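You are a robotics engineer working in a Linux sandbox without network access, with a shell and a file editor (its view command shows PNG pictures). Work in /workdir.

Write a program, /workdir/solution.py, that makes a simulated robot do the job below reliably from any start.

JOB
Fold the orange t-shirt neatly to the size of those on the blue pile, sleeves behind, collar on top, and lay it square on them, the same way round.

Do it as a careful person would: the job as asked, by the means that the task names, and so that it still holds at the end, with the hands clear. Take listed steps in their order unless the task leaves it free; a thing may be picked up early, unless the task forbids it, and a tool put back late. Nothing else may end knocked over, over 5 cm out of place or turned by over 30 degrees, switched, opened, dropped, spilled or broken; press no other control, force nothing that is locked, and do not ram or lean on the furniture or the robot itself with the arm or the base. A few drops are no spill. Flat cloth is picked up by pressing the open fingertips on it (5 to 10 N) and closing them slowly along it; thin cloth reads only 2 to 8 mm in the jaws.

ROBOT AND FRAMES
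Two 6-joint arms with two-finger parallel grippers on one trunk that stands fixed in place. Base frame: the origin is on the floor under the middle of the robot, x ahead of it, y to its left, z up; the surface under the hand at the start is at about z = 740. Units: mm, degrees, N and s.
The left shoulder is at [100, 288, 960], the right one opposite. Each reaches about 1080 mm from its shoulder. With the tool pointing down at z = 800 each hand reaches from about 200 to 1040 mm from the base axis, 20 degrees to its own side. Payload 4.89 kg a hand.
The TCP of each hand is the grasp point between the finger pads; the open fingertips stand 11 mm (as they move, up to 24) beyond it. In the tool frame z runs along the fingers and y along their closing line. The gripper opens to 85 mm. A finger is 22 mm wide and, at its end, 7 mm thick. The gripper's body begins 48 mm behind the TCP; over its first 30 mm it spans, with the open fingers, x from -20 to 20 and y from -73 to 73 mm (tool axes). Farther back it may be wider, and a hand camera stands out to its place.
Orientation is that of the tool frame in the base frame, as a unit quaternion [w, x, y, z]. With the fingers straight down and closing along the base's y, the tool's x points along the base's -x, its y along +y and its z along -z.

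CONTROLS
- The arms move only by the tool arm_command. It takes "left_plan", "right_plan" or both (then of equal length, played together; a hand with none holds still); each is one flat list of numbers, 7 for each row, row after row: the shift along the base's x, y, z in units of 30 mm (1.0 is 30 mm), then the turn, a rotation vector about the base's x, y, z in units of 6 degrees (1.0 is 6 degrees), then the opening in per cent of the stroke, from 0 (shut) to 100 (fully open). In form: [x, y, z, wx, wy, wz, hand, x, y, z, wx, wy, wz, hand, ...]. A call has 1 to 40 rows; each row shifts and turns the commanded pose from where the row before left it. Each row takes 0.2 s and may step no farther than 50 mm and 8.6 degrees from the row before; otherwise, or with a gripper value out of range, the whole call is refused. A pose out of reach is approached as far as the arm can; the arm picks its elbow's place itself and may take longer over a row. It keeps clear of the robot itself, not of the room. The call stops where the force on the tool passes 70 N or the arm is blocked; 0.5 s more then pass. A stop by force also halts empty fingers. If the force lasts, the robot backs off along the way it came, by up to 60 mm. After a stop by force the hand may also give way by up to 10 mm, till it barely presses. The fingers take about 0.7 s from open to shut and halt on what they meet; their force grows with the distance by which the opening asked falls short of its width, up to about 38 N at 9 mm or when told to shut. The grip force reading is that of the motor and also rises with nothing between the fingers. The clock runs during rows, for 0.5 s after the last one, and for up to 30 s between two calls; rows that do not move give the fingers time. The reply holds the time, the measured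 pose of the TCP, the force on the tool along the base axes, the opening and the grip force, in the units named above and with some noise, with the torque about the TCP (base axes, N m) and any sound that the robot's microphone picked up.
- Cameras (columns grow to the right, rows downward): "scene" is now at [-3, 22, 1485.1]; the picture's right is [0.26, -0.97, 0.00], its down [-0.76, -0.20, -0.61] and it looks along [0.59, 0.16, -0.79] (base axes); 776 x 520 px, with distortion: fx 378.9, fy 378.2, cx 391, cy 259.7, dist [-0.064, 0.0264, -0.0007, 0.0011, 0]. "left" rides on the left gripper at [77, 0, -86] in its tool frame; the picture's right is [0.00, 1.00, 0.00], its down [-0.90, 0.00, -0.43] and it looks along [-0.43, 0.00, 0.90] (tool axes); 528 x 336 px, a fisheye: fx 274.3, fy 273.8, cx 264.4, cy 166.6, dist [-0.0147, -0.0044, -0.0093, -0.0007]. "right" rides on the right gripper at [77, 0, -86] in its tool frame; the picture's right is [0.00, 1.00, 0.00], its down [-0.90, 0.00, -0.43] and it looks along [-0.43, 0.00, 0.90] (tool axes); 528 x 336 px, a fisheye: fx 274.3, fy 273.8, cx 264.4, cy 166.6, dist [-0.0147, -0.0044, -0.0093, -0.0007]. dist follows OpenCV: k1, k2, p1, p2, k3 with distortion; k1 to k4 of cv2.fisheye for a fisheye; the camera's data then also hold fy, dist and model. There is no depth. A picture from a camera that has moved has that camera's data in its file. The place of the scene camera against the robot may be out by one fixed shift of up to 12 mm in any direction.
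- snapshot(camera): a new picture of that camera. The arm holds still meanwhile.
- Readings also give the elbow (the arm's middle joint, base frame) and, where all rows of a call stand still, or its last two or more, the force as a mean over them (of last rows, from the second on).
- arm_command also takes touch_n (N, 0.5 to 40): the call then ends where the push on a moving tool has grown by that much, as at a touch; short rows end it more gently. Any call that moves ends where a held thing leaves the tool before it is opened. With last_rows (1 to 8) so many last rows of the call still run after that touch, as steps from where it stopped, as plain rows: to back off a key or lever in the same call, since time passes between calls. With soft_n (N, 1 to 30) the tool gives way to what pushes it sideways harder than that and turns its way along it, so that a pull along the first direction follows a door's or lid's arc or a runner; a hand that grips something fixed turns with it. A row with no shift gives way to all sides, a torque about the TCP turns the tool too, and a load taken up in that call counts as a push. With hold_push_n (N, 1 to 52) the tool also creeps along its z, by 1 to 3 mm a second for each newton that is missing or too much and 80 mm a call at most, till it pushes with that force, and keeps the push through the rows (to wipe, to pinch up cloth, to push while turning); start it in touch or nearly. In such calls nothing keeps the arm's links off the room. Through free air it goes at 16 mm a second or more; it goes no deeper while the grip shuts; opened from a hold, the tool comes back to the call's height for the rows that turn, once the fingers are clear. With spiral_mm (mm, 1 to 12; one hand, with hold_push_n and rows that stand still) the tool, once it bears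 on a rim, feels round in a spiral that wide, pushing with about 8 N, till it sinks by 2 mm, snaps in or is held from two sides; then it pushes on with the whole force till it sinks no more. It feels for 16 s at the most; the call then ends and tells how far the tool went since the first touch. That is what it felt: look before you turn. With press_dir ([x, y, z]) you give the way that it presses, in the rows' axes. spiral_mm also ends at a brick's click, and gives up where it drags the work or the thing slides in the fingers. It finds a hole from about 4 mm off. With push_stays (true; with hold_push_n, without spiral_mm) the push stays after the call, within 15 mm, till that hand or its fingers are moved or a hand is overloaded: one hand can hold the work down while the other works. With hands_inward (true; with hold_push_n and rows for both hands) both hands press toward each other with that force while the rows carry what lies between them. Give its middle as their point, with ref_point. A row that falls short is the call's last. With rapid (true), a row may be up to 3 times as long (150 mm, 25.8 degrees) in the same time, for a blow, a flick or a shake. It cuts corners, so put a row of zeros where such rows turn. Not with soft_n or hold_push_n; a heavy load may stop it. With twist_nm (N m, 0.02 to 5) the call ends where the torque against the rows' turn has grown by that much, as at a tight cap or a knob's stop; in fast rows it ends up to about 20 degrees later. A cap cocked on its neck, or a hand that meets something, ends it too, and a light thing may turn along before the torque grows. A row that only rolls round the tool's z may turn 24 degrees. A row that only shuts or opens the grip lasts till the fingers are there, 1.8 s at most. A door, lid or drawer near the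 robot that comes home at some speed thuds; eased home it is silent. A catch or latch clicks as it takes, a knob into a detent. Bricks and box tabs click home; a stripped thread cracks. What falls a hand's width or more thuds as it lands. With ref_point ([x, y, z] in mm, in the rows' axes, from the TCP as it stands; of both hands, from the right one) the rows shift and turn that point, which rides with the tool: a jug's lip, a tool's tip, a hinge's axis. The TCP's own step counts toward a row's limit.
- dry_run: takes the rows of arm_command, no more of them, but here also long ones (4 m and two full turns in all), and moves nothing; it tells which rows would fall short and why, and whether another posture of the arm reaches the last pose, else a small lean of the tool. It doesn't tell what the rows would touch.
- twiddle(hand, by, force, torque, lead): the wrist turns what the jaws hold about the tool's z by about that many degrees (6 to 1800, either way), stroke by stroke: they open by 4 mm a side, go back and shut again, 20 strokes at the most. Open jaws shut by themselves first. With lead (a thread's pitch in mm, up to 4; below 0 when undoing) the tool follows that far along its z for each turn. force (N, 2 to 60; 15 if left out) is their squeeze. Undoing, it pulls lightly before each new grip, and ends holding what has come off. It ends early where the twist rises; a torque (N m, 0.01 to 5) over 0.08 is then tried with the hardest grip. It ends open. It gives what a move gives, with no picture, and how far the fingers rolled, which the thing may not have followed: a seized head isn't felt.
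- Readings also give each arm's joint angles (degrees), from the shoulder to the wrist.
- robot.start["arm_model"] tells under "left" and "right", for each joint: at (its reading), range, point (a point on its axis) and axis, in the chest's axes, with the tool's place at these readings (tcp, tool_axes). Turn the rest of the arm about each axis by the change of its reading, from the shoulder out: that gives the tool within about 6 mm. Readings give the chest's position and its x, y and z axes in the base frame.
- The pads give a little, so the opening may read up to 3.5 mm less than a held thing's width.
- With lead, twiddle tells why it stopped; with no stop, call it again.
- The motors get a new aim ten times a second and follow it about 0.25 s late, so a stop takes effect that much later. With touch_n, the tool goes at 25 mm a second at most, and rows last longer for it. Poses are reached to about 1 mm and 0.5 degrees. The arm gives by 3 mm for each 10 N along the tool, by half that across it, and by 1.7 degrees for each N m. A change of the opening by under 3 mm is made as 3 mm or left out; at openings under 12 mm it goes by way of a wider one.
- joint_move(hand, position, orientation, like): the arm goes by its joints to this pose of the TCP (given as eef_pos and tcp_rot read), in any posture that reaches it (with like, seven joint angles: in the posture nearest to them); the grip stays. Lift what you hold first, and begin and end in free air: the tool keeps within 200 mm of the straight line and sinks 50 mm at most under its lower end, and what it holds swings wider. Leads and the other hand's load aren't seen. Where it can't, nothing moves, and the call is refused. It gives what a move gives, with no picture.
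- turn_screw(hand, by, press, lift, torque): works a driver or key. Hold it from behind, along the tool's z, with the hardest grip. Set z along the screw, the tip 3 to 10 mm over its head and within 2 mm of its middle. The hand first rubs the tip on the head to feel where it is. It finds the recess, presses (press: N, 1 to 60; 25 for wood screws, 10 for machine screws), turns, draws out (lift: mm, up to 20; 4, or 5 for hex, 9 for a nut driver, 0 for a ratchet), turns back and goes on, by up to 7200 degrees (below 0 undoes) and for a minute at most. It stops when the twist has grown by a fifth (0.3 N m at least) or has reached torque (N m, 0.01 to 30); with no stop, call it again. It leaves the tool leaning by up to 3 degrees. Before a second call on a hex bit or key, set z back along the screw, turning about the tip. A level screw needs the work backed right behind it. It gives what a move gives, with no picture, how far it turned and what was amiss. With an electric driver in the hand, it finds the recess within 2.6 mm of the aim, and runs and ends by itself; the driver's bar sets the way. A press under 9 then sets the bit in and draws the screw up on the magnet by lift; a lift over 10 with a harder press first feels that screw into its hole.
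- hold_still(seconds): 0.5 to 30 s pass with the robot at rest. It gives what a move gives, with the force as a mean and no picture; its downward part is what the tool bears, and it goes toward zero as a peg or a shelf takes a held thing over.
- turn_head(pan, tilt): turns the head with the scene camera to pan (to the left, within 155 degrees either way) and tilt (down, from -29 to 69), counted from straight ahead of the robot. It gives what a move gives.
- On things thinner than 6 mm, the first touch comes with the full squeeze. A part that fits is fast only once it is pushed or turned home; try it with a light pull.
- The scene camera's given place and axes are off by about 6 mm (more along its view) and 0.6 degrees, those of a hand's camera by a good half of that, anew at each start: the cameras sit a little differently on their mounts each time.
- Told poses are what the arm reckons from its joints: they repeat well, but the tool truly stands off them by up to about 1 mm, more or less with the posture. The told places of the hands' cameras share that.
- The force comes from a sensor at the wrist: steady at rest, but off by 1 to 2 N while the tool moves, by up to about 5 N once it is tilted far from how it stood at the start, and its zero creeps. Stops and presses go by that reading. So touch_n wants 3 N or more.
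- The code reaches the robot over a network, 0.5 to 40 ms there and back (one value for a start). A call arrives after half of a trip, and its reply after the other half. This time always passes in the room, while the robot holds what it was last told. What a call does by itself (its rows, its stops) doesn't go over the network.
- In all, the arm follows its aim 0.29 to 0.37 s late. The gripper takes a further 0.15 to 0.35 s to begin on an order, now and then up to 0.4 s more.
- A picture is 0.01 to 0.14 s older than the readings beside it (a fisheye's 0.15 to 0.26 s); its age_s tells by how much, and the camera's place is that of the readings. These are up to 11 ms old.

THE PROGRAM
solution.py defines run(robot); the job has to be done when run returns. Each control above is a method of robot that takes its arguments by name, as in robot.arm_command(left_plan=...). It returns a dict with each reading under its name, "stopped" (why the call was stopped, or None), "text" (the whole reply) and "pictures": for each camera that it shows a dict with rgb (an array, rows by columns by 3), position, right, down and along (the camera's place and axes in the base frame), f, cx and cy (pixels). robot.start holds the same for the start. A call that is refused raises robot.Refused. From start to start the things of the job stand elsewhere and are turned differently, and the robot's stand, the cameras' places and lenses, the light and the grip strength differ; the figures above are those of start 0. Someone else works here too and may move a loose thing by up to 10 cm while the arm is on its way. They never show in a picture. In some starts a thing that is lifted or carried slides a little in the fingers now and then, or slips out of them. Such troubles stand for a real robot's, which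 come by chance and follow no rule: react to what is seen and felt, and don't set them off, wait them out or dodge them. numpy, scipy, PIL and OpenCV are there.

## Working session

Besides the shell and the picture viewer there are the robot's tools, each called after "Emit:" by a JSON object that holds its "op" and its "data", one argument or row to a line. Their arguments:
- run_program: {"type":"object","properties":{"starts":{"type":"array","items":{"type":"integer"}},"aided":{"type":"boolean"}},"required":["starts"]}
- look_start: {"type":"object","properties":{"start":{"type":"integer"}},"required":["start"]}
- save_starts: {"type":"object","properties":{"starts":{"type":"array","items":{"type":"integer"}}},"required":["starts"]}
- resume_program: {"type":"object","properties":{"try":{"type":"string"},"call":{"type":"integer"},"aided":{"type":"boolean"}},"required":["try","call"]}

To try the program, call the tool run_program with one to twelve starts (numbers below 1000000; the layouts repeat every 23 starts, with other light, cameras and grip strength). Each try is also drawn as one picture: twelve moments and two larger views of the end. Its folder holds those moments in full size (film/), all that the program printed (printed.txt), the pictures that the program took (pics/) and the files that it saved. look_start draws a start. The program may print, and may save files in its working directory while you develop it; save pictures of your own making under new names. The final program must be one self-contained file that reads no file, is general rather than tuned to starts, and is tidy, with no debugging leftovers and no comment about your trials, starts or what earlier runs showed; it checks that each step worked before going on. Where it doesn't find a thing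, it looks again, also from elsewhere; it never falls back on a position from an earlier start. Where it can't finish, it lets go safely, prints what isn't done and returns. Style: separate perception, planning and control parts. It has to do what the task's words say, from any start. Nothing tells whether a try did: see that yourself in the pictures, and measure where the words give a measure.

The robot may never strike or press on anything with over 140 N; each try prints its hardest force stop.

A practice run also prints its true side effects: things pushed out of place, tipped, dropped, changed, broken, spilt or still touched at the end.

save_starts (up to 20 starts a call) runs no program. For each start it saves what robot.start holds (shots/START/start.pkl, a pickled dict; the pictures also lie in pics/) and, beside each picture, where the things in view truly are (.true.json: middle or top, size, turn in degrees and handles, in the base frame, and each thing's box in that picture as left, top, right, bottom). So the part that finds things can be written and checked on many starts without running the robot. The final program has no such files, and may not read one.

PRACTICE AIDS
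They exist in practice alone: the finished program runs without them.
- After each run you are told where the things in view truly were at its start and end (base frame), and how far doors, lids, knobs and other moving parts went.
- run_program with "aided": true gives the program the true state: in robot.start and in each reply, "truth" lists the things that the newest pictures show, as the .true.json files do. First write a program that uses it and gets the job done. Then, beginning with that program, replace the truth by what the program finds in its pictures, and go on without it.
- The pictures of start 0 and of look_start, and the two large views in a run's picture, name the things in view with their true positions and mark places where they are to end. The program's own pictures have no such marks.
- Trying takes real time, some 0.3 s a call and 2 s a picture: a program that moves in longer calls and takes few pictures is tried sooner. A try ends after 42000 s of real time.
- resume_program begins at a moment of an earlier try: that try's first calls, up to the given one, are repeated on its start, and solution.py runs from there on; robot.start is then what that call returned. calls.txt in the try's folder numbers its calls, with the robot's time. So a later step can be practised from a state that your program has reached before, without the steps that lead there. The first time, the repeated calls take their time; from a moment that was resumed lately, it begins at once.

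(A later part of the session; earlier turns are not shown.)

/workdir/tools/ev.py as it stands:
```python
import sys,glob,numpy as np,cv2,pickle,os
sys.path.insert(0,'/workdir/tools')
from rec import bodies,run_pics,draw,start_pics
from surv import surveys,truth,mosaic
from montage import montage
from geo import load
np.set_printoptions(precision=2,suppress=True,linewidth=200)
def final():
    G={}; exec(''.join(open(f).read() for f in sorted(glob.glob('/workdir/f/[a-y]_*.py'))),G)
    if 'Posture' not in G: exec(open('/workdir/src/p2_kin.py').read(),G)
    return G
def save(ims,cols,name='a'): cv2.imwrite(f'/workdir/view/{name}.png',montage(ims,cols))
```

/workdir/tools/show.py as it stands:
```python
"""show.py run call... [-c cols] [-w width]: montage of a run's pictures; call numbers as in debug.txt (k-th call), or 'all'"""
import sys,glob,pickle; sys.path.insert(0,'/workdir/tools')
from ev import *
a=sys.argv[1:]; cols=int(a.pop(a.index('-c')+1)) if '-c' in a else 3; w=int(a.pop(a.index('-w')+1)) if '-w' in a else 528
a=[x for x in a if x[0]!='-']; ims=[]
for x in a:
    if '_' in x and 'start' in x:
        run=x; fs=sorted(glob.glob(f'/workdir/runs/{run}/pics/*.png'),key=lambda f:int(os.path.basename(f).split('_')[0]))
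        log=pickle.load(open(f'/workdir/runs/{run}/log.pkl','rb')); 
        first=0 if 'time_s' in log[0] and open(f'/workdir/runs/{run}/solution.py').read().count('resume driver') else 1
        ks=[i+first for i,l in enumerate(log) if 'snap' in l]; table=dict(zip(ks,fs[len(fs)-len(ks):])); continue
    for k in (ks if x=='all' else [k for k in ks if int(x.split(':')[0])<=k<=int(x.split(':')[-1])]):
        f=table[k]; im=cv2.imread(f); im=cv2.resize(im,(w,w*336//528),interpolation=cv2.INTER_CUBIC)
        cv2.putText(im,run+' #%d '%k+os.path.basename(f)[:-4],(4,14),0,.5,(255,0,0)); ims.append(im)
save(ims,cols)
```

```bash
cd /workdir; cut -c1-200 runs/022_start26/debug.txt; cut -c1-190 runs/022_start34/debug.txt | grep -v "aim\|release\|truth" ; python3 tools/show.py 022_start26 9:11 022_start34 40:100 -c 4 -w 400
```

```text
#1 survey/turn_head t1.3 W3  | [578,512,979] y-0 l0 F[0.0,-0.2,0.0] w85.2 | [636,-61,981] y0 l0 F[-0.1,-0.1,-0.1] w85.2
#2 survey/look t2.8 W6  | [655,331,1156] y0 l13 F[-0.2,0.1,0.1] w85.2 | [655,-329,1157] y0 l13 F[-0.6,0.3,-0.1] w85.2
      truth [[522,333,742],[581,274,745],[572,218,741],[554,397,741]] neck [691.0, 263.0, 749.0] top 828.0
      find_table (342,1.17e+03,-502,908)
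      find_pile [644.7,-72.7]
#6 measure_pile/look t4.7 W16  | [655,329,1156] y-0 l13 F[0.1,0.1,-0.3] w85.2 | [681,-73,1036] y-0 l13 F[-0.9,0.4,-0.3] w85.2
      seam_depth -0.00924
      seam_depth 0.0659
      measure_pile F(646,-69,196.3)
#8 take_corner t6.5 W21  | [609,396,1037] y-0 l13 F[-0.2,0.0,0.2] w85.2 | [519,-450,1059] y0 l0 F[-0.3,0.8,0.2] w85.2
#10 take_corner/pinch t8.4 W27  | [546,885,820] y92 l0 F[-0.3,0.5,-0.3] w39.6 | [520,-449,1060] y0 l0 F[0.0,0.4,0.1] w85.2
>>> Setback: the cloth's tip is not where it was.
#12 recover/release t10.4 W34  | [538,877,931] y92 l0 F[0.0,0.4,-0.2] w23.5 | [520,-449,1060] y0 l0 F[0.0,1.1,-0.1] w85.2
#13 survey/turn_head t11.4 W37  | [538,877,931] y92 l0 F[-0.3,0.0,0.0] w23.5 | [519,-449,1060] y0 l0 F[-0.3,0.7,-0.5] w85.2
#14 survey/look t13.4 W42  | [656,329,1156] y-0 l13 F[0.0,-0.4,0.0] w85.2 | [656,-331,1156] y0 l13 F[-0.3,-0.2,-0.1] w85.2
      find_pile [646.2,-73.3]
#18 take_corner t15.0 W51  | [611,386,1037] y0 l13 F[-0.1,-0.5,-0.3] w85.2 | [520,-449,1060] y0 l0 F[-0.7,0.0,-0.9] w85.2
#20 take_corner/pinch t17.3 W59  | [542,882,823] y84 l0 F[0.1,-0.4,0.3] w40.1 | [520,-449,1060] y0 l0 F[0.6,-0.2,-0.1] w85.2
>>> Setback: the cloth's tip is not where it was.
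#22 recover/release t19.3 W65  | [533,874,932] y84 l0 F[0.3,0.0,-0.4] w24.0 | [520,-449,1060] y0 l0 F[-0.2,0.3,-0.3] w85.2
>>> Not done: the shirt does not lie folded on the pile.
#23 leave t20.9 W70  | [520,451,1060] y-0 l0 F[0.8,0.3,-0.3] w24.0 | [520,-450,1060] y-0 l0 F[-0.2,0.3,0.3] w85.2
#1 survey/turn_head t1.1 W2  | [630,220,981] y-0 l0 F[0.0,0.1,-0.1] w85.1 | [518,-213,995] y0 l0 F[-0.1,-0.2,0.0] w85.1
#2 survey/look t2.6 W6  | [656,330,1157] y-0 l13 F[-0.1,-0.3,0.1] w85.1 | [655,-330,1157] y0 l13 F[0.2,-0.4,-0.1] w85.1
      find_table (402,1.23e+03,-748,648)
      find_pile [718.3,-381.3]
#6 measure_pile/look t4.2 W14  | [656,330,1156] y-0 l13 F[0.3,-0.6,-0.1] w85.1 | [754,-381,1036] y-0 l13 F[0.1,-0.8,-0.7] w85.1
      seam_depth -0.013
      seam_depth 0.0124
      measure_pile F(718,-385,180.9)
#8 take_corner t5.7 W19  | [697,73,1037] y0 l13 F[0.6,-0.1,-0.2] w85.1 | [520,-450,1061] y0 l0 F[-0.1,-0.5,-0.1] w85.1
#10 take_corner/pinch t7.9 W26  | [611,164,822] y-45 l0 F[0.0,-0.7,0.4] w40.0 | [520,-450,1061] y0 l0 F[-0.1,0.1,0.0] w85.1
#12 take_corner/pinch t9.6 W48  | [606,160,742] y-45 l0 F[-0.2,0.0,0.7] w40.0 | [520,-450,1061] y0 l0 F[0.0,0.1,-0.1] w85.1
#13 take_corner/pinch t11.2 W91  | [607,160,743] y-45 l0 F[0.8,1.1,6.3] w4.4 | [520,-450,1061] y0 l0 F[-0.3,0.1,-0.3] w85.1
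#14 take_opposite_corner/lay_rope t14.2 W171  | [569,-191,1337] y-90 l33 F[-1.3,-0.2,-2.6] w3.7 | [520,-451,1060] y0 l0 F[-0.2,0.0,-0.5] w85.1
#15 take_opposite_corner/lay_rope t19.5 W294  | [570,340,759] y-90 l0 F[0.5,-0.4,-0.2] w3.7 | [605,-131,1066] y-0 l13 F[-0.2,-0.9,-0.8] w85.1
#17 take_opposite_corner/pinch t21.7 W351  | [570,340,759] y-90 l0 F[0.5,-0.4,0.3] w3.7 | [571,-85,823] y107 l0 F[-0.4,-0.4,0.2] w39.6
#19 take_opposite_corner/pinch t23.3 W396  | [570,340,759] y-90 l0 F[0.4,-0.7,-0.1] w3.7 | [575,-81,744] y107 l0 F[-0.4,0.2,4.7] w40.0
#20 take_opposite_corner/pinch t29.0 W548  | [570,340,759] y-90 l0 F[0.5,-0.7,-0.3] w3.7 | [576,-81,745] y107 l1 F[1.4,0.4,8.9] w6.0
#21 lay/hang t31.4 W608  | [802,215,1110] y-90 l0 F[-0.1,-0.4,-0.4] w3.7 | [800,-197,1106] y90 l1 F[0.0,0.3,-0.4] w4.4
#22 lay/tauten t32.2 W630  | [803,228,1110] y-90 l0 F[-0.3,-0.8,-0.5] w3.7 | [803,-208,1110] y90 l0 F[0.2,0.6,-0.9] w4.4
#23 lay/tauten t33.0 W651  | [802,240,1110] y-90 l0 F[0.2,-1.9,-0.9] w3.7 | [802,-221,1110] y90 l0 F[0.5,1.7,-0.7] w4.4
#24 take_sleeves/lay t36.4 W740  | [433,240,755] y-90 l0 F[0.3,-1.6,0.3] w3.7 | [432,-221,754] y90 l0 F[0.3,1.5,-0.4] w4.4
#26 take_sleeves/look t40.3 W836  | [433,240,754] y-90 l0 F[0.2,-0.1,-0.1] w3.7 | [649,-56,1138] y0 l12 F[-0.1,-1.2,-0.5] w85.1
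      find_skirt (F(272,10,367.4),0.763)
      find_sleeves {l:([433.0,240.3],[0.0,1.0]),r:([432.4,-220.6],[-0.0,-1.0])}
#28 take_sleeves/pinch t42.4 W886  | [433,240,754] y-90 l0 F[0.6,-0.5,-0.2] w3.7 | [432,-203,823] y90 l0 F[0.3,0.0,-0.4] w40.5
#30 take_sleeves/pinch t44.3 W934  | [433,240,755] y-90 l0 F[0.5,-0.3,-0.3] w3.7 | [408,-237,742] y90 l0 F[-0.6,-0.3,1.6] w40.5
#31 take_sleeves/pinch t45.7 W971  | [433,240,754] y-90 l0 F[0.5,-0.5,-0.2] w3.7 | [409,-236,743] y90 l0 F[1.1,-0.7,8.1] w1.6
#32 lay/hang t47.7 W1021  | [372,222,1150] y-90 l0 F[-0.2,-0.4,-1.2] w3.7 | [371,-203,1147] y90 l0 F[-0.1,0.2,-0.7] w1.6
#33 lay/tauten t48.6 W1040  | [373,234,1150] y-90 l0 F[-0.2,-0.1,-0.2] w3.7 | [373,-216,1151] y90 l0 F[0.0,0.3,-1.0] w1.6
#34 lay/tauten t49.4 W1057  | [373,247,1151] y-90 l0 F[-0.2,-0.8,-0.7] w3.7 | [372,-228,1149] y90 l0 F[0.0,0.2,-0.3] w1.6
#35 lay/tauten t50.2 W1076  | [372,259,1150] y-90 l0 F[0.0,-1.3,-0.8] w3.7 | [372,-241,1150] y90 l0 F[-0.1,1.0,-0.3] w1.6
#36 take_hem/lay t53.9 W1158  | [782,260,755] y-90 l0 F[-0.3,-1.5,0.6] w3.7 | [783,-240,755] y90 l0 F[0.0,1.1,0.1] w1.6
#38 take_hem/look t58.3 W1190  | [598,144,1117] y-0 l13 F[0.4,-0.9,0.1] w85.1 | [598,-126,1116] y-0 l13 F[0.3,-1.0,-0.9] w85.1
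      find_skirt (F(919,-1,167.7),0.763)
#41 take_hem/pinch t60.2 W1196  | [510,256,823] y-12 l0 F[0.1,-0.2,-0.1] w31.5 | [440,-65,822] y-12 l0 F[0.0,-0.1,-0.5] w30.8
#44 take_hem/pinch t61.9 W1209  | [513,267,743] y-12 l0 F[-0.9,0.8,4.2] w31.5 | [446,-67,742] y-12 l0 F[-0.6,-0.4,2.7] w30.8
#45 take_hem/pinch t63.3 W1236  | [513,266,743] y-13 l0 F[0.0,-1.7,5.6] w2.3 | [447,-66,743] y-12 l0 F[0.3,1.8,5.1] w2.8
      folding_place F(592,9,0.0)
#46 fold_in_half/hang t65.8 W1282  | [423,179,1247] y-0 l0 F[0.0,-0.2,-0.4] w2.3 | [422,-160,1248] y-0 l0 F[0.1,1.0,-0.1] w2.3
#47 fold_in_half t72.1 W1387  | [793,178,895] y-62 l12 F[0.3,-2.6,-0.6] w2.3 | [793,-160,895] y62 l12 F[0.4,1.1,-1.1] w2.3
      find_collar (F(584,-16,0.6),0.725)
#50 fold_in_half t76.0 W1456  | [607,156,755] y4 l0 F[0.4,-1.0,0.0] w2.3 | [633,-182,754] y5 l1 F[0.3,1.3,-0.3] w2.3
      seam_depth -0.00528
#52 take_cuffs/look t79.5 W1483  | [740,133,1068] y0 l11 F[0.0,-0.5,-0.1] w85.1 | [740,-145,1068] y-0 l11 F[0.5,-1.1,-0.6] w85.1
      find_halved (F(594,-16,3.0),0.654)
      find_cuff ([741.9,211.8],[0.5,0.9])
      find_cuff ([765.9,-244.4],[0.6,-0.8])
#55 take_cuffs/pinch t81.8 W1490  | [738,204,822] y-28 l0 F[-0.2,0.8,0.3] w30.8 | [761,-238,822] y34 l0 F[0.5,-0.2,-1.0] w30.8
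#58 take_cuffs/pinch t83.5 W1507  | [737,204,742] y-28 l0 F[0.1,0.9,2.3] w30.8 | [757,-230,742] y34 l0 F[0.2,-0.4,2.1] w30.8
#59 take_cuffs/pinch t85.0 W1542  | [737,203,743] y-28 l0 F[-0.6,-1.1,5.9] w2.8 | [757,-230,743] y34 l0 F[-0.2,0.2,4.4] w3.2
#60 take_cuffs t85.8 W1564  | [738,204,748] y-28 l0 F[0.5,0.0,0.0] w2.8 | [757,-231,748] y34 l0 F[0.1,0.1,-0.8] w3.2
#61 take_cuffs/tauten t86.6 W1585  | [736,215,748] y-28 l0 F[-0.1,-0.4,0.0] w2.8 | [757,-232,748] y34 l0 F[0.1,0.3,-0.6] w3.2
#62 fold_sides t89.0 W1650  | [741,-30,756] y34 l0 F[0.0,-0.2,-0.3] w2.3 | [757,-232,748] y34 l0 F[0.5,-0.5,-0.6] w3.2
#64 fold_sides t93.2 W1725  | [732,290,1036] y-0 l13 F[0.1,-0.8,-0.5] w85.1 | [757,-231,749] y34 l0 F[0.1,-0.5,-0.5] w3.2
#65 fold_sides t95.5 W1765  | [733,290,1037] y-0 l13 F[0.0,-0.7,0.4] w85.1 | [736,17,762] y-28 l0 F[0.6,-0.8,-0.3] w3.2
#67 measure_pile/look t99.5 W1798  | [733,290,1036] y-0 l13 F[0.2,-0.6,-0.4] w85.1 | [754,-385,1037] y-0 l13 F[0.6,-0.5,-1.2] w85.1
      measure_pile F(717,-386,181.8)
      stacking_place F(657,-388,181.8)
#69 stack/slide_pile t102.1 W1803  | [519,450,1060] y0 l0 F[0.6,0.1,0.0] w85.1 | [878,-381,897] y2 l9 F[0.3,-1.2,-0.8] w85.1
#70 stack/slide_pile t105.0 W1807  | [520,450,1060] y0 l0 F[0.8,0.0,-0.3] w85.1 | [878,-381,735] y2 l14 F[0.1,-1.1,-0.9] w85.1
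#71 stack/slide_pile t107.0 W1811  | [520,450,1060] y0 l0 F[0.8,0.2,-0.6] w85.1 | [787,-384,737] y2 l21 F[0.7,-1.1,-1.2] w85.1
#72 stack/slide_pile t109.3 W1814  | [520,450,1060] y0 l0 F[-0.1,-0.1,-1.0] w85.1 | [827,-383,897] y2 l18 F[0.3,-1.3,-1.0] w85.1
#73 measure_pile/look t111.4 W1818  | [520,450,1060] y0 l0 F[-0.4,0.1,-0.5] w85.1 | [692,-388,1038] y-0 l13 F[0.2,-0.9,-1.0] w85.1
      measure_pile F(664,-386,181.3)
#75 stack t113.3 W1822  | [723,15,1043] y-0 l7 F[0.4,0.0,-1.0] w85.1 | [699,-386,1036] y0 l13 F[0.6,-0.8,-0.8] w85.1
      extent (F(717,-2,3.0),[243.4,221.4])
#78 stack/pinch t115.4 W1827  | [827,94,827] y-87 l9 F[0.1,-0.5,-0.2] w35.2 | [836,-84,825] y93 l9 F[0.2,-1.2,-0.9] w34.7
#81 stack/pinch t118.0 W1859  | [828,97,747] y-87 l9 F[0.7,-0.5,1.2] w35.2 | [836,-76,748] y93 l9 F[0.3,-0.7,0.7] w35.2
#82 stack/pinch t119.4 W1889  | [828,96,748] y-87 l9 F[-1.3,-0.6,7.5] w4.4 | [836,-76,748] y93 l9 F[-1.0,-1.5,6.6] w3.9
#83 stack t123.1 W1979  | [814,-287,1046] y-89 l48 F[-1.7,0.5,-1.4] w3.9 | [820,-478,1046] y91 l0 F[0.2,0.4,-0.6] w3.7
#86 stack t126.7 W2070  | [554,-293,794] y-89 l1 F[2.2,-1.9,2.8] w4.4 | [558,-483,793] y92 l1 F[3.6,2.0,4.7] w4.4
#88 inspect t133.2 W2151  | [520,450,1061] y-0 l0 F[0.2,-0.1,-0.3] w23.9 | [699,-385,1077] y0 l13 F[0.5,-1.4,-1.0] w85.1
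      extent (F(664,-380,181.3),[234.2,222.9])
>>> The shirt measures 234 by 223 mm and lies within 10 mm of the pile's edges.
#90 leave/slide_pile t134.9 W2156  | [520,450,1060] y-0 l0 F[0.3,0.0,-0.3] w23.9 | [503,-389,896] y2 l14 F[0.8,0.2,0.0] w85.1
#91 leave/slide_pile t136.9 W2159  | [520,450,1060] y-0 l0 F[0.0,0.2,-0.2] w23.9 | [502,-389,736] y1 l14 F[0.2,0.3,-0.4] w85.1
#92 leave/slide_pile t138.9 W2187  | [520,450,1060] y-0 l0 F[-0.2,0.3,-0.2] w23.9 | [586,-388,739] y2 l21 F[-2.8,0.1,3.8] w85.6
#93 leave/slide_pile t140.4 W2193  | [520,450,1060] y-0 l0 F[-0.1,0.5,0.3] w23.9 | [546,-389,897] y2 l21 F[0.2,0.0,-0.3] w85.1
#94 leave t141.4 W2195  | [520,450,1060] y0 l0 F[0.9,0.2,-0.2] w23.9 | [520,-450,1061] y-0 l0 F[0.7,-0.1,-0.8] w85.1
```

View /workdir/view/a.png

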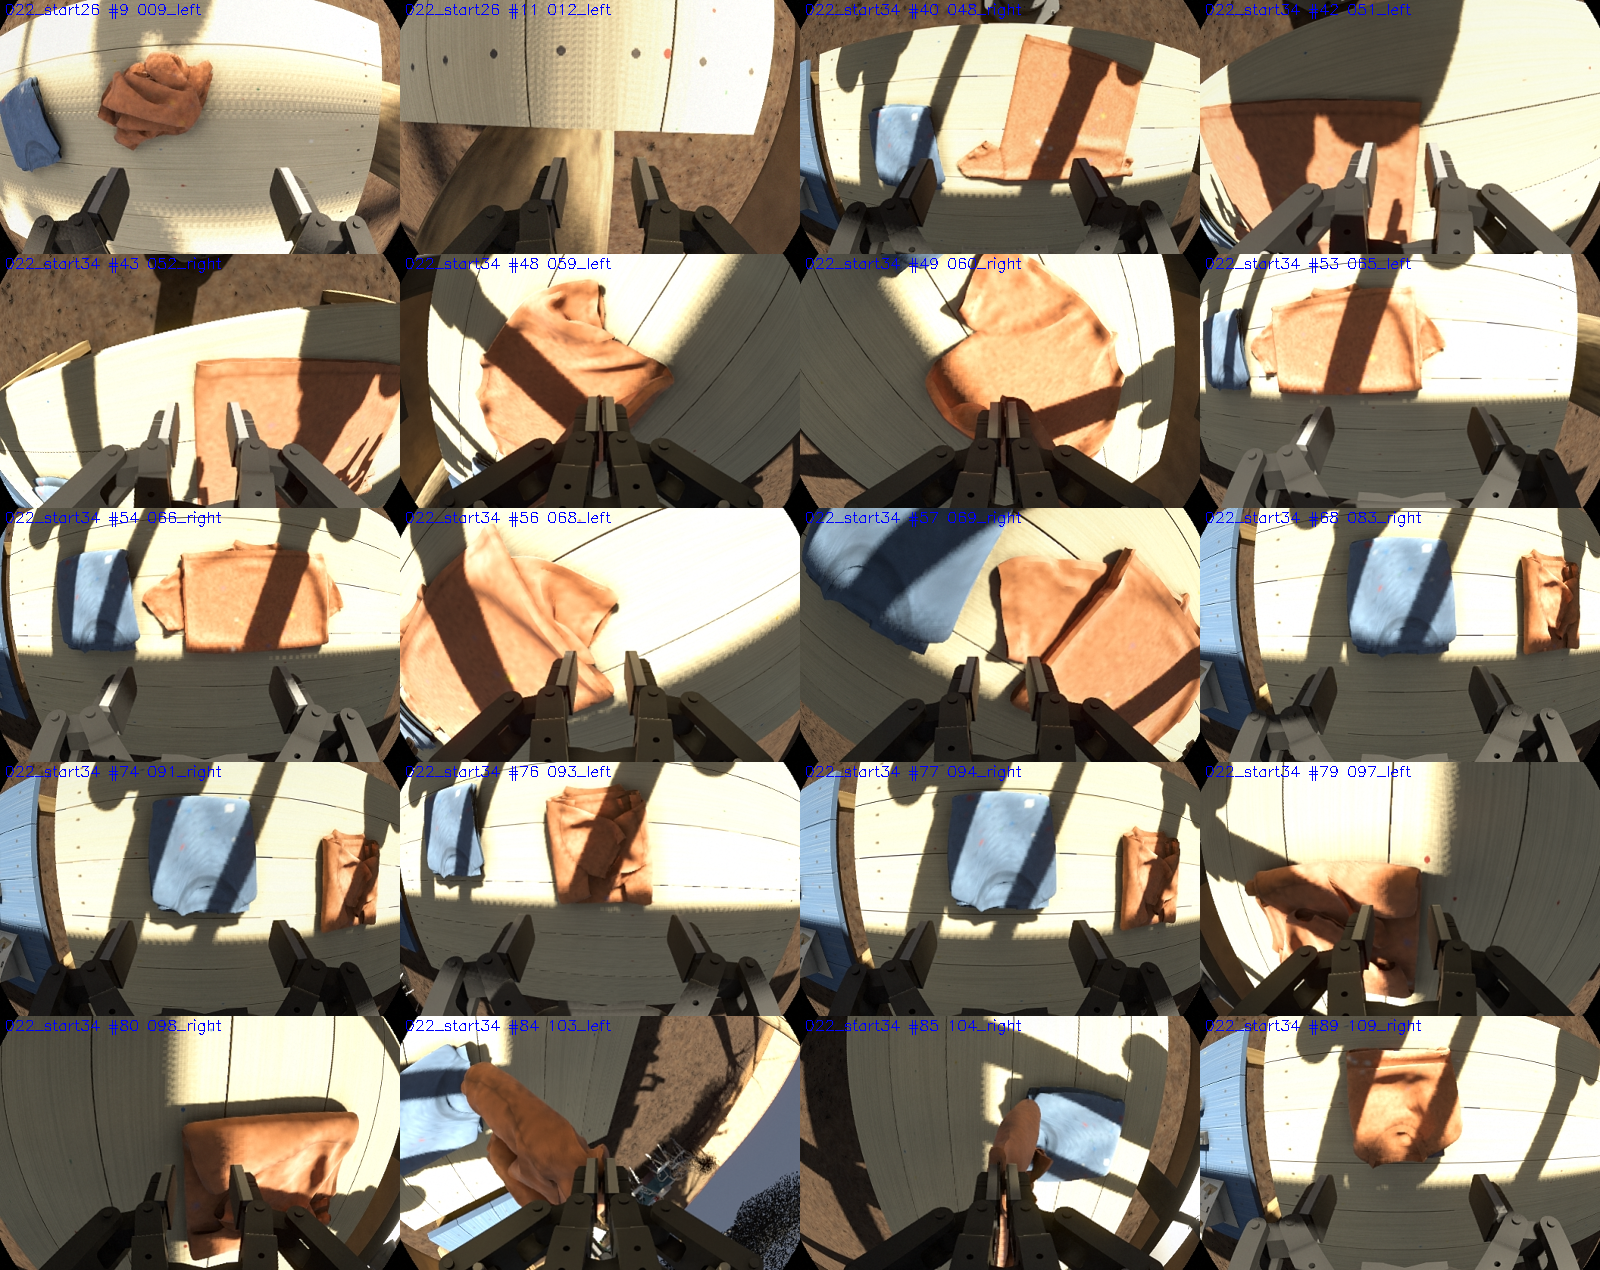

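View /workdir/runs/022_start34/film.png

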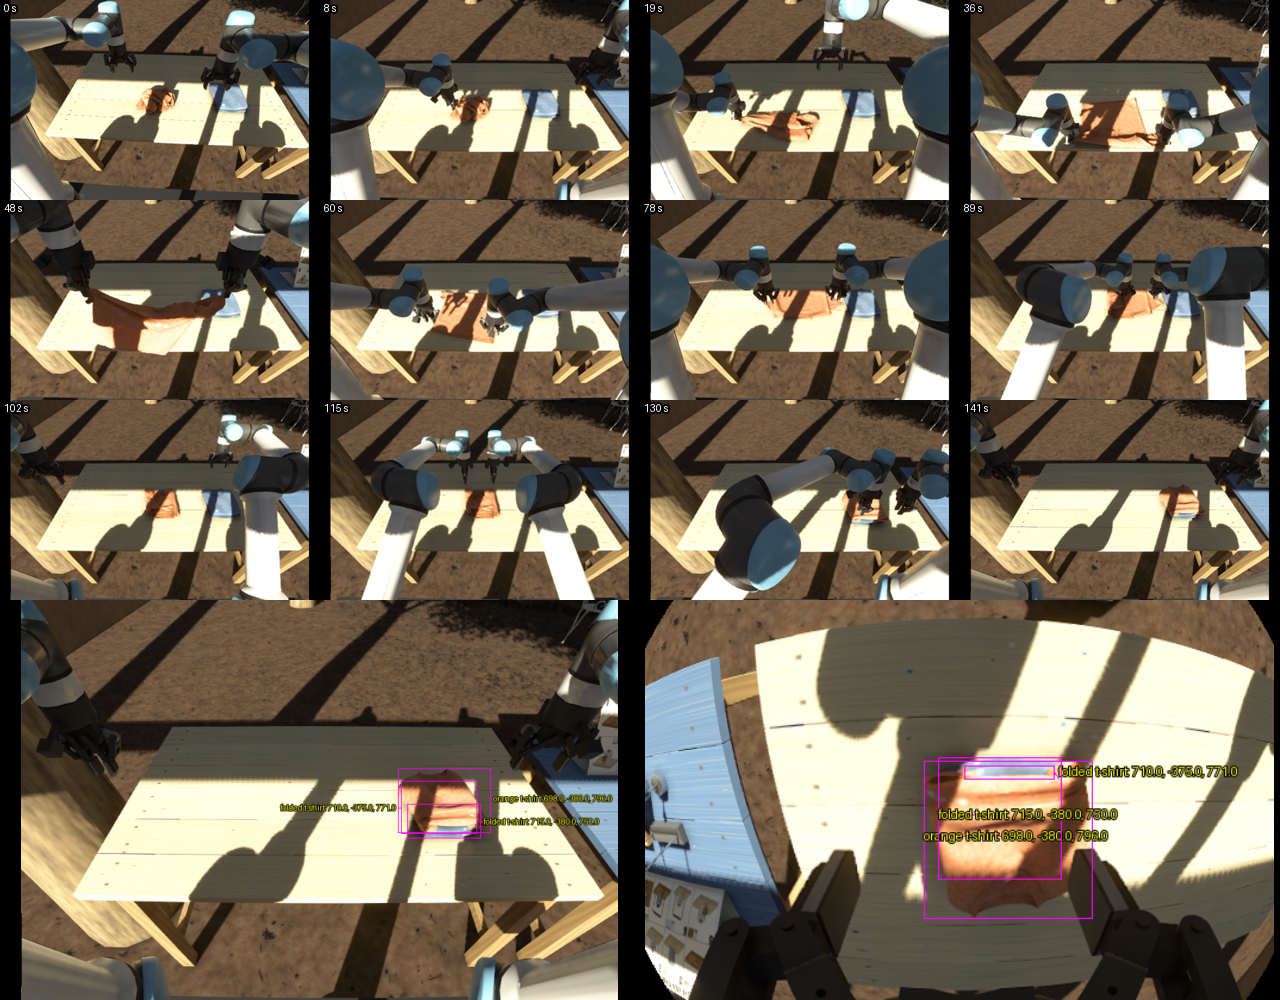

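```bash
cd /workdir && ls && ls f tools x && wc -l f/*.py && cat f/a_head.py f/b_see.py
```

```text
__pycache__
f
mk.sh
mkf.sh
old
pics
runs
shots
solution.py
src
start0
tools
view
x
f:
a_head.py
b_see.py
c_find.py
d_plan.py
e_act.py
g_job.py
z_debug.py

tools:
ev.py
geo.py
looks.py
mock.py
mock0.py
montage.py
rec.py
resume_mock.py
show.py
surv.py
tables.json
top.py

x:
drv.py
v1.py
v2.py
  100 f/a_head.py
  216 f/b_see.py
  114 f/c_find.py
  333 f/d_plan.py
  180 f/e_act.py
  281 f/g_job.py
   57 f/z_debug.py
 1281 total
"""Folds the crumpled orange t-shirt and lays it on the blue pile.

The shirt is spread by passing it from corner to corner until both hands hold its hem. It is laid face
down and folded in half, its sides are folded in, and it is turned over onto the pile.
Lengths are in mm and angles in degrees; heights count from the table's top.
"""
from itertools import product

import cv2
import numpy as np
from scipy.spatial.transform import Rotation

HANDS = ("left", "right")
SIDE = {"left": 1, "right": -1}
OTHER = {"left": "right", "right": "left"}
ATTEMPTS = 8
TABLE_Z = 740.0
TIP = 23.0  # from the TCP to the ends of the nearly shut fingers

# The t-shirt laid flat, in a frame between its neck points that points toward the hem.
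LENGTH = 470.0
NECK, SLEEVE_TIP, SLEEVE_END, ARMPIT, HEM = np.array([(0, 58), (114, 260), (197, 216), (195, 172), (LENGTH, 173)], float)
# The folded ones, in a frame at their middle that points away from the collar.
PILE_SIZE, PILE_TOP, PILE_HEIGHT = np.array([244.0, 215.0]), np.array([228.0, 200.0]), 41.0
FOLD = 238.0  # where the shirt is folded across
CREASE = 85.0  # where its sides are folded in


class Setback(Exception):
    """A step did not turn out as it should."""


# ---------------------------------------------------------------- Geometry

def unit(v):
    v = np.asarray(v, float)
    return v / max(np.linalg.norm(v), 1e-9)


def heading(degrees):
    return np.array([np.cos(np.radians(degrees)), np.sin(np.radians(degrees))])


def angle(v):
    return float(np.degrees(np.arctan2(v[1], v[0])))


def wrap(degrees, period=360):
    return (degrees + period / 2) % period - period / 2


def leftward(v):
    return np.array([-v[1], v[0]])


def mirror(points, side=-1):
    return np.asarray(points, float) * (1, side)


def distance(a, b):
    return float(np.linalg.norm(np.asarray(a)[:2] - np.asarray(b)[:2]))


def above(xy, height):
    return np.array([xy[0], xy[1], TABLE_Z + height], float)


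def around(xy, radius):
    return xy[0] - radius, xy[0] + radius, xy[1] - radius, xy[1] + radius


def inside(bounds, xy, margin=0.0):
    x, y = xy[..., 0], xy[..., 1]
    return (x > bounds[0] + margin) & (x < bounds[1] - margin) & (y > bounds[2] + margin) & (y < bounds[3] - margin)


class Frame:
    """A place and a direction in the table's plane; local points are (along, to the left)."""

    def __init__(self, origin, turn):
        self.origin, self.turn = np.array(origin[:2], float), float(turn)
        self.axes = np.array([heading(turn), heading(turn + 90)])

    def place(self, local):
        return self.origin + np.asarray(local, float) @ self.axes

    def direction(self, local):
        return np.asarray(local, float) @ self.axes

    def local(self, point):
        return (np.asarray(point, float)[..., :2] - self.origin) @ self.axes.T

    def moved(self, along=0.0, left=0.0, turn=0.0):
        return Frame(self.place((along, left)), self.turn + turn)

    def side(self, hand):
        """+1 if that hand works on this frame's left, else -1."""
        return SIDE[hand] if self.axes[0][0] > 0 else -SIDE[hand]


# ---------------------------------------------------------------- Perception

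def project(camera, points):
    """Pixels of points in the base frame, and their distances from the lens."""
    d = np.asarray(points, float) - camera["position"]
    x, y, z = d @ camera["right"], d @ camera["down"], d @ camera["along"]
    k = camera["dist"]
    if camera["model"] == "fisheye":
        r = np.maximum(np.hypot(x, y), 1e-9)
        t = np.arctan2(r, z)
        bent = t * np.polyval([k[3], k[2], k[1], k[0], 1], t * t)
        u, v, seen = x * bent / r, y * bent / r, t < 1.02
    else:
        a, b = x / np.maximum(z, 1e-6), y / np.maximum(z, 1e-6)
        r2 = np.minimum(a * a + b * b, 9)
        gain = np.polyval([k[4], k[1], k[0], 1], r2)
        u = a * gain + 2 * k[2] * a * b + k[3] * (r2 + 2 * a * a)
        v = b * gain + k[2] * (r2 + 2 * b * b) + 2 * k[3] * a * b
        seen = r2 < 3
    pixels = np.stack([u * camera["f"] + camera["cx"], v * camera["fy"] + camera["cy"]], -1)
    pixels[~seen] = -1000
    return pixels.astype(np.float32), np.linalg.norm(d, axis=-1)


def hidden(camera, points):
    """Which points lie behind a part of the robot (camera["bodies"]: rods with radii)."""
    rays = points - camera["position"]
    rays /= np.linalg.norm(rays, axis=-1, keepdims=True)
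    covered = np.zeros(points.shape[:-1], bool)
    for a, b, radius in camera["bodies"]:
        steps = int(np.linalg.norm(b - a) / (0.6 * radius)) + 2
        for ball in np.linspace(a, b, steps) - camera["position"]:
            if ball @ ball > (1.1 * radius) ** 2:
                covered |= rays @ ball > np.sqrt(ball @ ball - radius ** 2)
    return covered


def glare_level(red):
    """The level at which the red saturates, which slopes across the picture; None if it nowhere does."""
    flat = (red > 205) & (cv2.morphologyEx(red, cv2.MORPH_GRADIENT, disc(2)) < 6)
    if flat.sum() < 1500:
        return None
    terms = np.dstack([np.ones_like(red), *(index - index[flat].mean() for index in np.indices(red.shape))])
    level = np.percentile(red[flat], 90)
    for slack in (20, 6, 3, 3):
        chosen = flat & (red > level - slack)
        known = terms[chosen]
        level = terms @ np.linalg.solve(known.T @ known + np.diag([0, 2e5, 2e5]), known.T @ red[chosen])
    return np.clip(level, 200, 255).astype(np.float32)


def balanced(rgb):
    """The picture scaled so that its glare is white, and the table's tone in it.

    The tone is the table's redness (r - g) / r in the shade and its blue level in the sun.
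    """
    smooth = cv2.GaussianBlur(rgb.astype(np.float32), (0, 0), 0.7)
    level = glare_level(smooth[..., 0])
    if level is not None:
        smooth *= (level.max() / level)[..., None]
    pixels = smooth.reshape(-1, 3)[::5]
    glare = pixels[pixels.sum(1) >= np.percentile(pixels.sum(1), 98)].mean(0)
    gain = 255 / (glare if glare.min() > 205 else np.float32(max(glare.max(), 235)))
    r, g, b = (pixels * gain).T
    shaded, sunlit = (r > 50) & (r < 215) & (g < 1.03 * r) & (g > 0.79 * r) & (b < 0.95 * g), (r > 235) & (g > r - 20)
    return smooth * gain, (np.percentile(1 - g[shaded] / r[shaded], 35) if shaded.sum() > 300 else 0.08,
                           np.percentile(b[sunlit], 55) if sunlit.sum() > 300 else 230)


def disc(radius):
    return cv2.getStructuringElement(cv2.MORPH_ELLIPSE, (2 * int(radius) + 1,) * 2)


def orange(r, g, b, tone, cell):
    """Per cell: +1 for orange cloth, -1 for anything else, and how far that can be trusted."""
    needed = np.minimum(3 + r * (tone[0] + 0.12), 20 + 170 * tone[0])
    vote = np.clip((r - g - needed) / (0.35 * needed + 2), -1, 1)
    trust = np.interp(g, [225, 245], [1, 0.02]) * np.interp(r, [12, 30], [0.05, 1])
    # Cloth in full sun fades to the same cream as the table does at the rim of a shadow.
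    faded = np.clip(np.maximum(r - g - 22, np.interp(tone[1], [140, 240, 253], [100, 200, 222]) - b) / 11, -1, 1)
    shadow = cv2.morphologyEx(((r < 235) & (vote < -0.3)).astype(np.uint8), cv2.MORPH_OPEN, disc(5 / cell))
    faded = np.where(cv2.dilate(shadow, disc(20 / cell)) > 0, np.minimum(faded, np.maximum(r - g - 42, 0) / 11), faded)
    sunlit = (r > 243) & (faded > vote)
    vote = np.maximum(np.where(sunlit, faded, vote), np.interp(g, [235, 250], [-1, -0.7]))
    return vote, np.where(sunlit & (faded > 0), np.maximum(trust, 0.2), trust)


def blue(r, g, b, tone, cell):
    return np.clip((b - 1.05 * r - 2) / (0.03 * b + 2), -1, 1), np.interp(r, [235, 250], [1, 0.05])


def bare(r, g, b, tone, cell):
    """+1 for the table's own top, -1 for the browner ground and for anything blue."""
    pale = np.clip((r * (tone[0] + 0.07) - (r - g)) / (0.03 * r + 1), -1, 1)
    return np.minimum(pale, -blue(r, g, b, tone, cell)[0]), np.interp(r, [15, 40], [0.05, 1])


class TopView:
    """What pictures show of a level plane, as a map from +1 (yes) over 0 (not seen) to -1 (no)."""

    def __init__(self, pictures, bounds, table=None, judge=orange, height=2.0, cell=2.0):
        self.corner, self.cell = np.array([bounds[0], bounds[2]], float), cell
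        x, y = np.meshgrid(np.arange(bounds[0], bounds[1], cell), np.arange(bounds[2], bounds[3], cell), indexing="ij")
        self.xy = np.stack([x, y], -1)
        points = np.stack([x, y, np.full_like(x, TABLE_Z + height)], -1)
        self.layers = [self._layer(camera, points, judge) for camera in pictures]
        total = sum(weight for _, _, weight in self.layers)
        votes = sum(vote * weight for _, vote, weight in self.layers) / (total + 0.002)
        filled = cv2.morphologyEx(votes.astype(np.float32), cv2.MORPH_CLOSE, disc(4.5 / cell))
        self.map = cv2.morphologyEx(filled, cv2.MORPH_OPEN, disc(3 / cell))
        if table is not None:
            self.map[~inside(table, self.xy, 8)] = -0.3

    def _layer(self, camera, points, judge):
        pixels, reach = project(camera, points)
        picture, tone = balanced(camera["rgb"])
        colours = cv2.remap(picture, pixels, None, cv2.INTER_LINEAR)
        framed = inside((0, picture.shape[1] - 1, 0, picture.shape[0] - 1), pixels, 2)
        covered = cv2.resize(hidden(camera, points[::3, ::3]).astype(np.float32), framed.shape[::-1]) > 0.01
        vote, trust = judge(*np.moveaxis(colours, -1, 0), tone, self.cell)
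        return colours, vote, trust * (framed & ~covered) * (550 / reach) ** 6

    def at(self, points, image=None):
        cells = ((np.asarray(points) - self.corner) / self.cell).astype(np.float32)
        flat = cells.reshape(-1, 2)[:, ::-1]
        flat = np.resize(flat, (len(flat) // 1000 + 1, 1000, 2))
        values = cv2.remap(self.map if image is None else image, flat, None, cv2.INTER_LINEAR)
        return values.ravel()[:cells.size // 2].reshape(cells.shape[:-1])

    def blob(self, near=None):
        """The points of the largest patch, or of a large one nearest to a place."""
        mask = cv2.morphologyEx((self.map > 0.1).astype(np.uint8), cv2.MORPH_OPEN, disc(4.5 / self.cell))
        joined = cv2.morphologyEx(mask, cv2.MORPH_CLOSE, disc(11 / self.cell))
        count, labels, stats, _ = cv2.connectedComponentsWithStats(joined)
        if count < 2:
            return np.zeros((0, 2))
        areas = stats[1:, cv2.CC_STAT_AREA]
        patches = [self.xy[labels == i + 1] for i in np.argsort(-areas) if areas[i] > 0.2 * areas.max()]
        if near is None:
            return patches[0]
        return min(patches, key=lambda patch: np.linalg.norm(patch - near, axis=1).min())

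    def edges(self, points, normals, span, blur=9):
        """How far along each normal the map steps from yes to no, and how clearly (0 to 1)."""
        offsets = np.arange(-span - blur, span + blur + 1.0)
        profile = self.at(points[:, None] + normals[:, None] * offsets[:, None])
        kernel = np.array([[1] * blur + [0] + [-1] * blur], np.float32) / (2 * blur)
        step, offsets = cv2.filter2D(profile, -1, kernel)[:, blur:-blur], offsets[blur:-blur]
        best = np.argmax(step - 0.1 * np.abs(offsets) / span, axis=1)
        return offsets[best], step[np.arange(len(best)), best]


def outline(*lines, spacing=8.0):
    """Points and outward normals along lines that have the cloth on their left."""
    points, normals = [], []
    for line in lines:
        for a, b in zip(np.array(line[:-1], float), np.array(line[1:], float)):
            count = max(1, round(distance(a, b) / spacing))
            points += [a + (b - a) * (i + 0.5) / count for i in range(count)]
            normals += [-leftward(unit(b - a))] * count
    return np.array(points), np.array(normals)


def symmetric(*line):
    """The outline of a line on a frame's left and of its mirror image."""
    return outline(line, mirror(line[::-1]))


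def box(length, width):
    return symmetric((length / 2, 0), (length / 2, width / 2), (-length / 2, width / 2), (-length / 2, 0))


def fit_outline(view, shape, guess, shift=60.0, turn=15.0):
    """The frame near a guess in which an outline matches the view, and how well (1 at best)."""
    points, normals = shape
    middle = points.mean(0)
    steps = np.arange(-shift, shift + 1, 7.0)
    shifts = np.stack(np.meshgrid(steps, steps), -1).reshape(-1, 1, 2)
    best = -np.inf
    for extra in np.arange(-turn, turn + 0.1, 2.5):
        frame = Frame(guess.place(middle), guess.turn + extra).moved(*-middle)
        p, n = frame.place(points[::2]), frame.direction(normals[::2])
        score = (view.at(p - 8 * n + shifts) - view.at(p + 8 * n + shifts)).mean(1)
        score -= 0.1 * np.linalg.norm(shifts[:, 0], axis=1) / 100
        if score.max() > best:
            best, found = score.max(), Frame(frame.origin + shifts[score.argmax(), 0], frame.turn)
    levers = points - middle
    slopes = np.column_stack([normals, (levers[:, 0] * normals[:, 1] - levers[:, 1] * normals[:, 0]) / 100])
    for span in (14, 12, 10, 10):
        offsets, clear = view.edges(found.place(points), found.direction(normals), span)
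        weighted = slopes.T * np.clip(clear - 0.4, 0, 1) / (1 + (offsets / (0.4 * span)) ** 2)
        along, left, twist = np.linalg.solve(weighted @ slopes + 0.3 * np.eye(3), weighted @ offsets)
        found = found.moved(*(middle + (along, left)), np.degrees(twist / 100)).moved(*-middle)
    return found, float(np.clip(clear, 0, 1).mean())


def best_run(values):
    """Start and end of the stretch with the largest sum."""
    sums = np.concatenate([[0], np.cumsum(values)])
    end = np.argmax(sums - np.minimum.accumulate(sums))
    return np.argmin(sums[:end + 1]), end


def find_table(pictures):
    """The table's top as (near, far, right, left), or None."""
    view = TopView(pictures, (150, 1550, -1000, 1000), judge=bare, height=0, cell=5)
    votes = np.clip(8 * view.map, -1, 1) - 0.05
    right, left = votes.shape[1] // 4, 3 * votes.shape[1] // 4
    for _ in range(3):
        near, far = best_run(votes[:, right:left].sum(1))
        right, left = best_run(votes[near:far].sum(0))
    if min(far - near, left - right) * view.cell < 500:
        return None
    return tuple(view.corner[[0, 0, 1, 1]] + view.cell * (np.array([near, far, right, left]) - 0.5))
```

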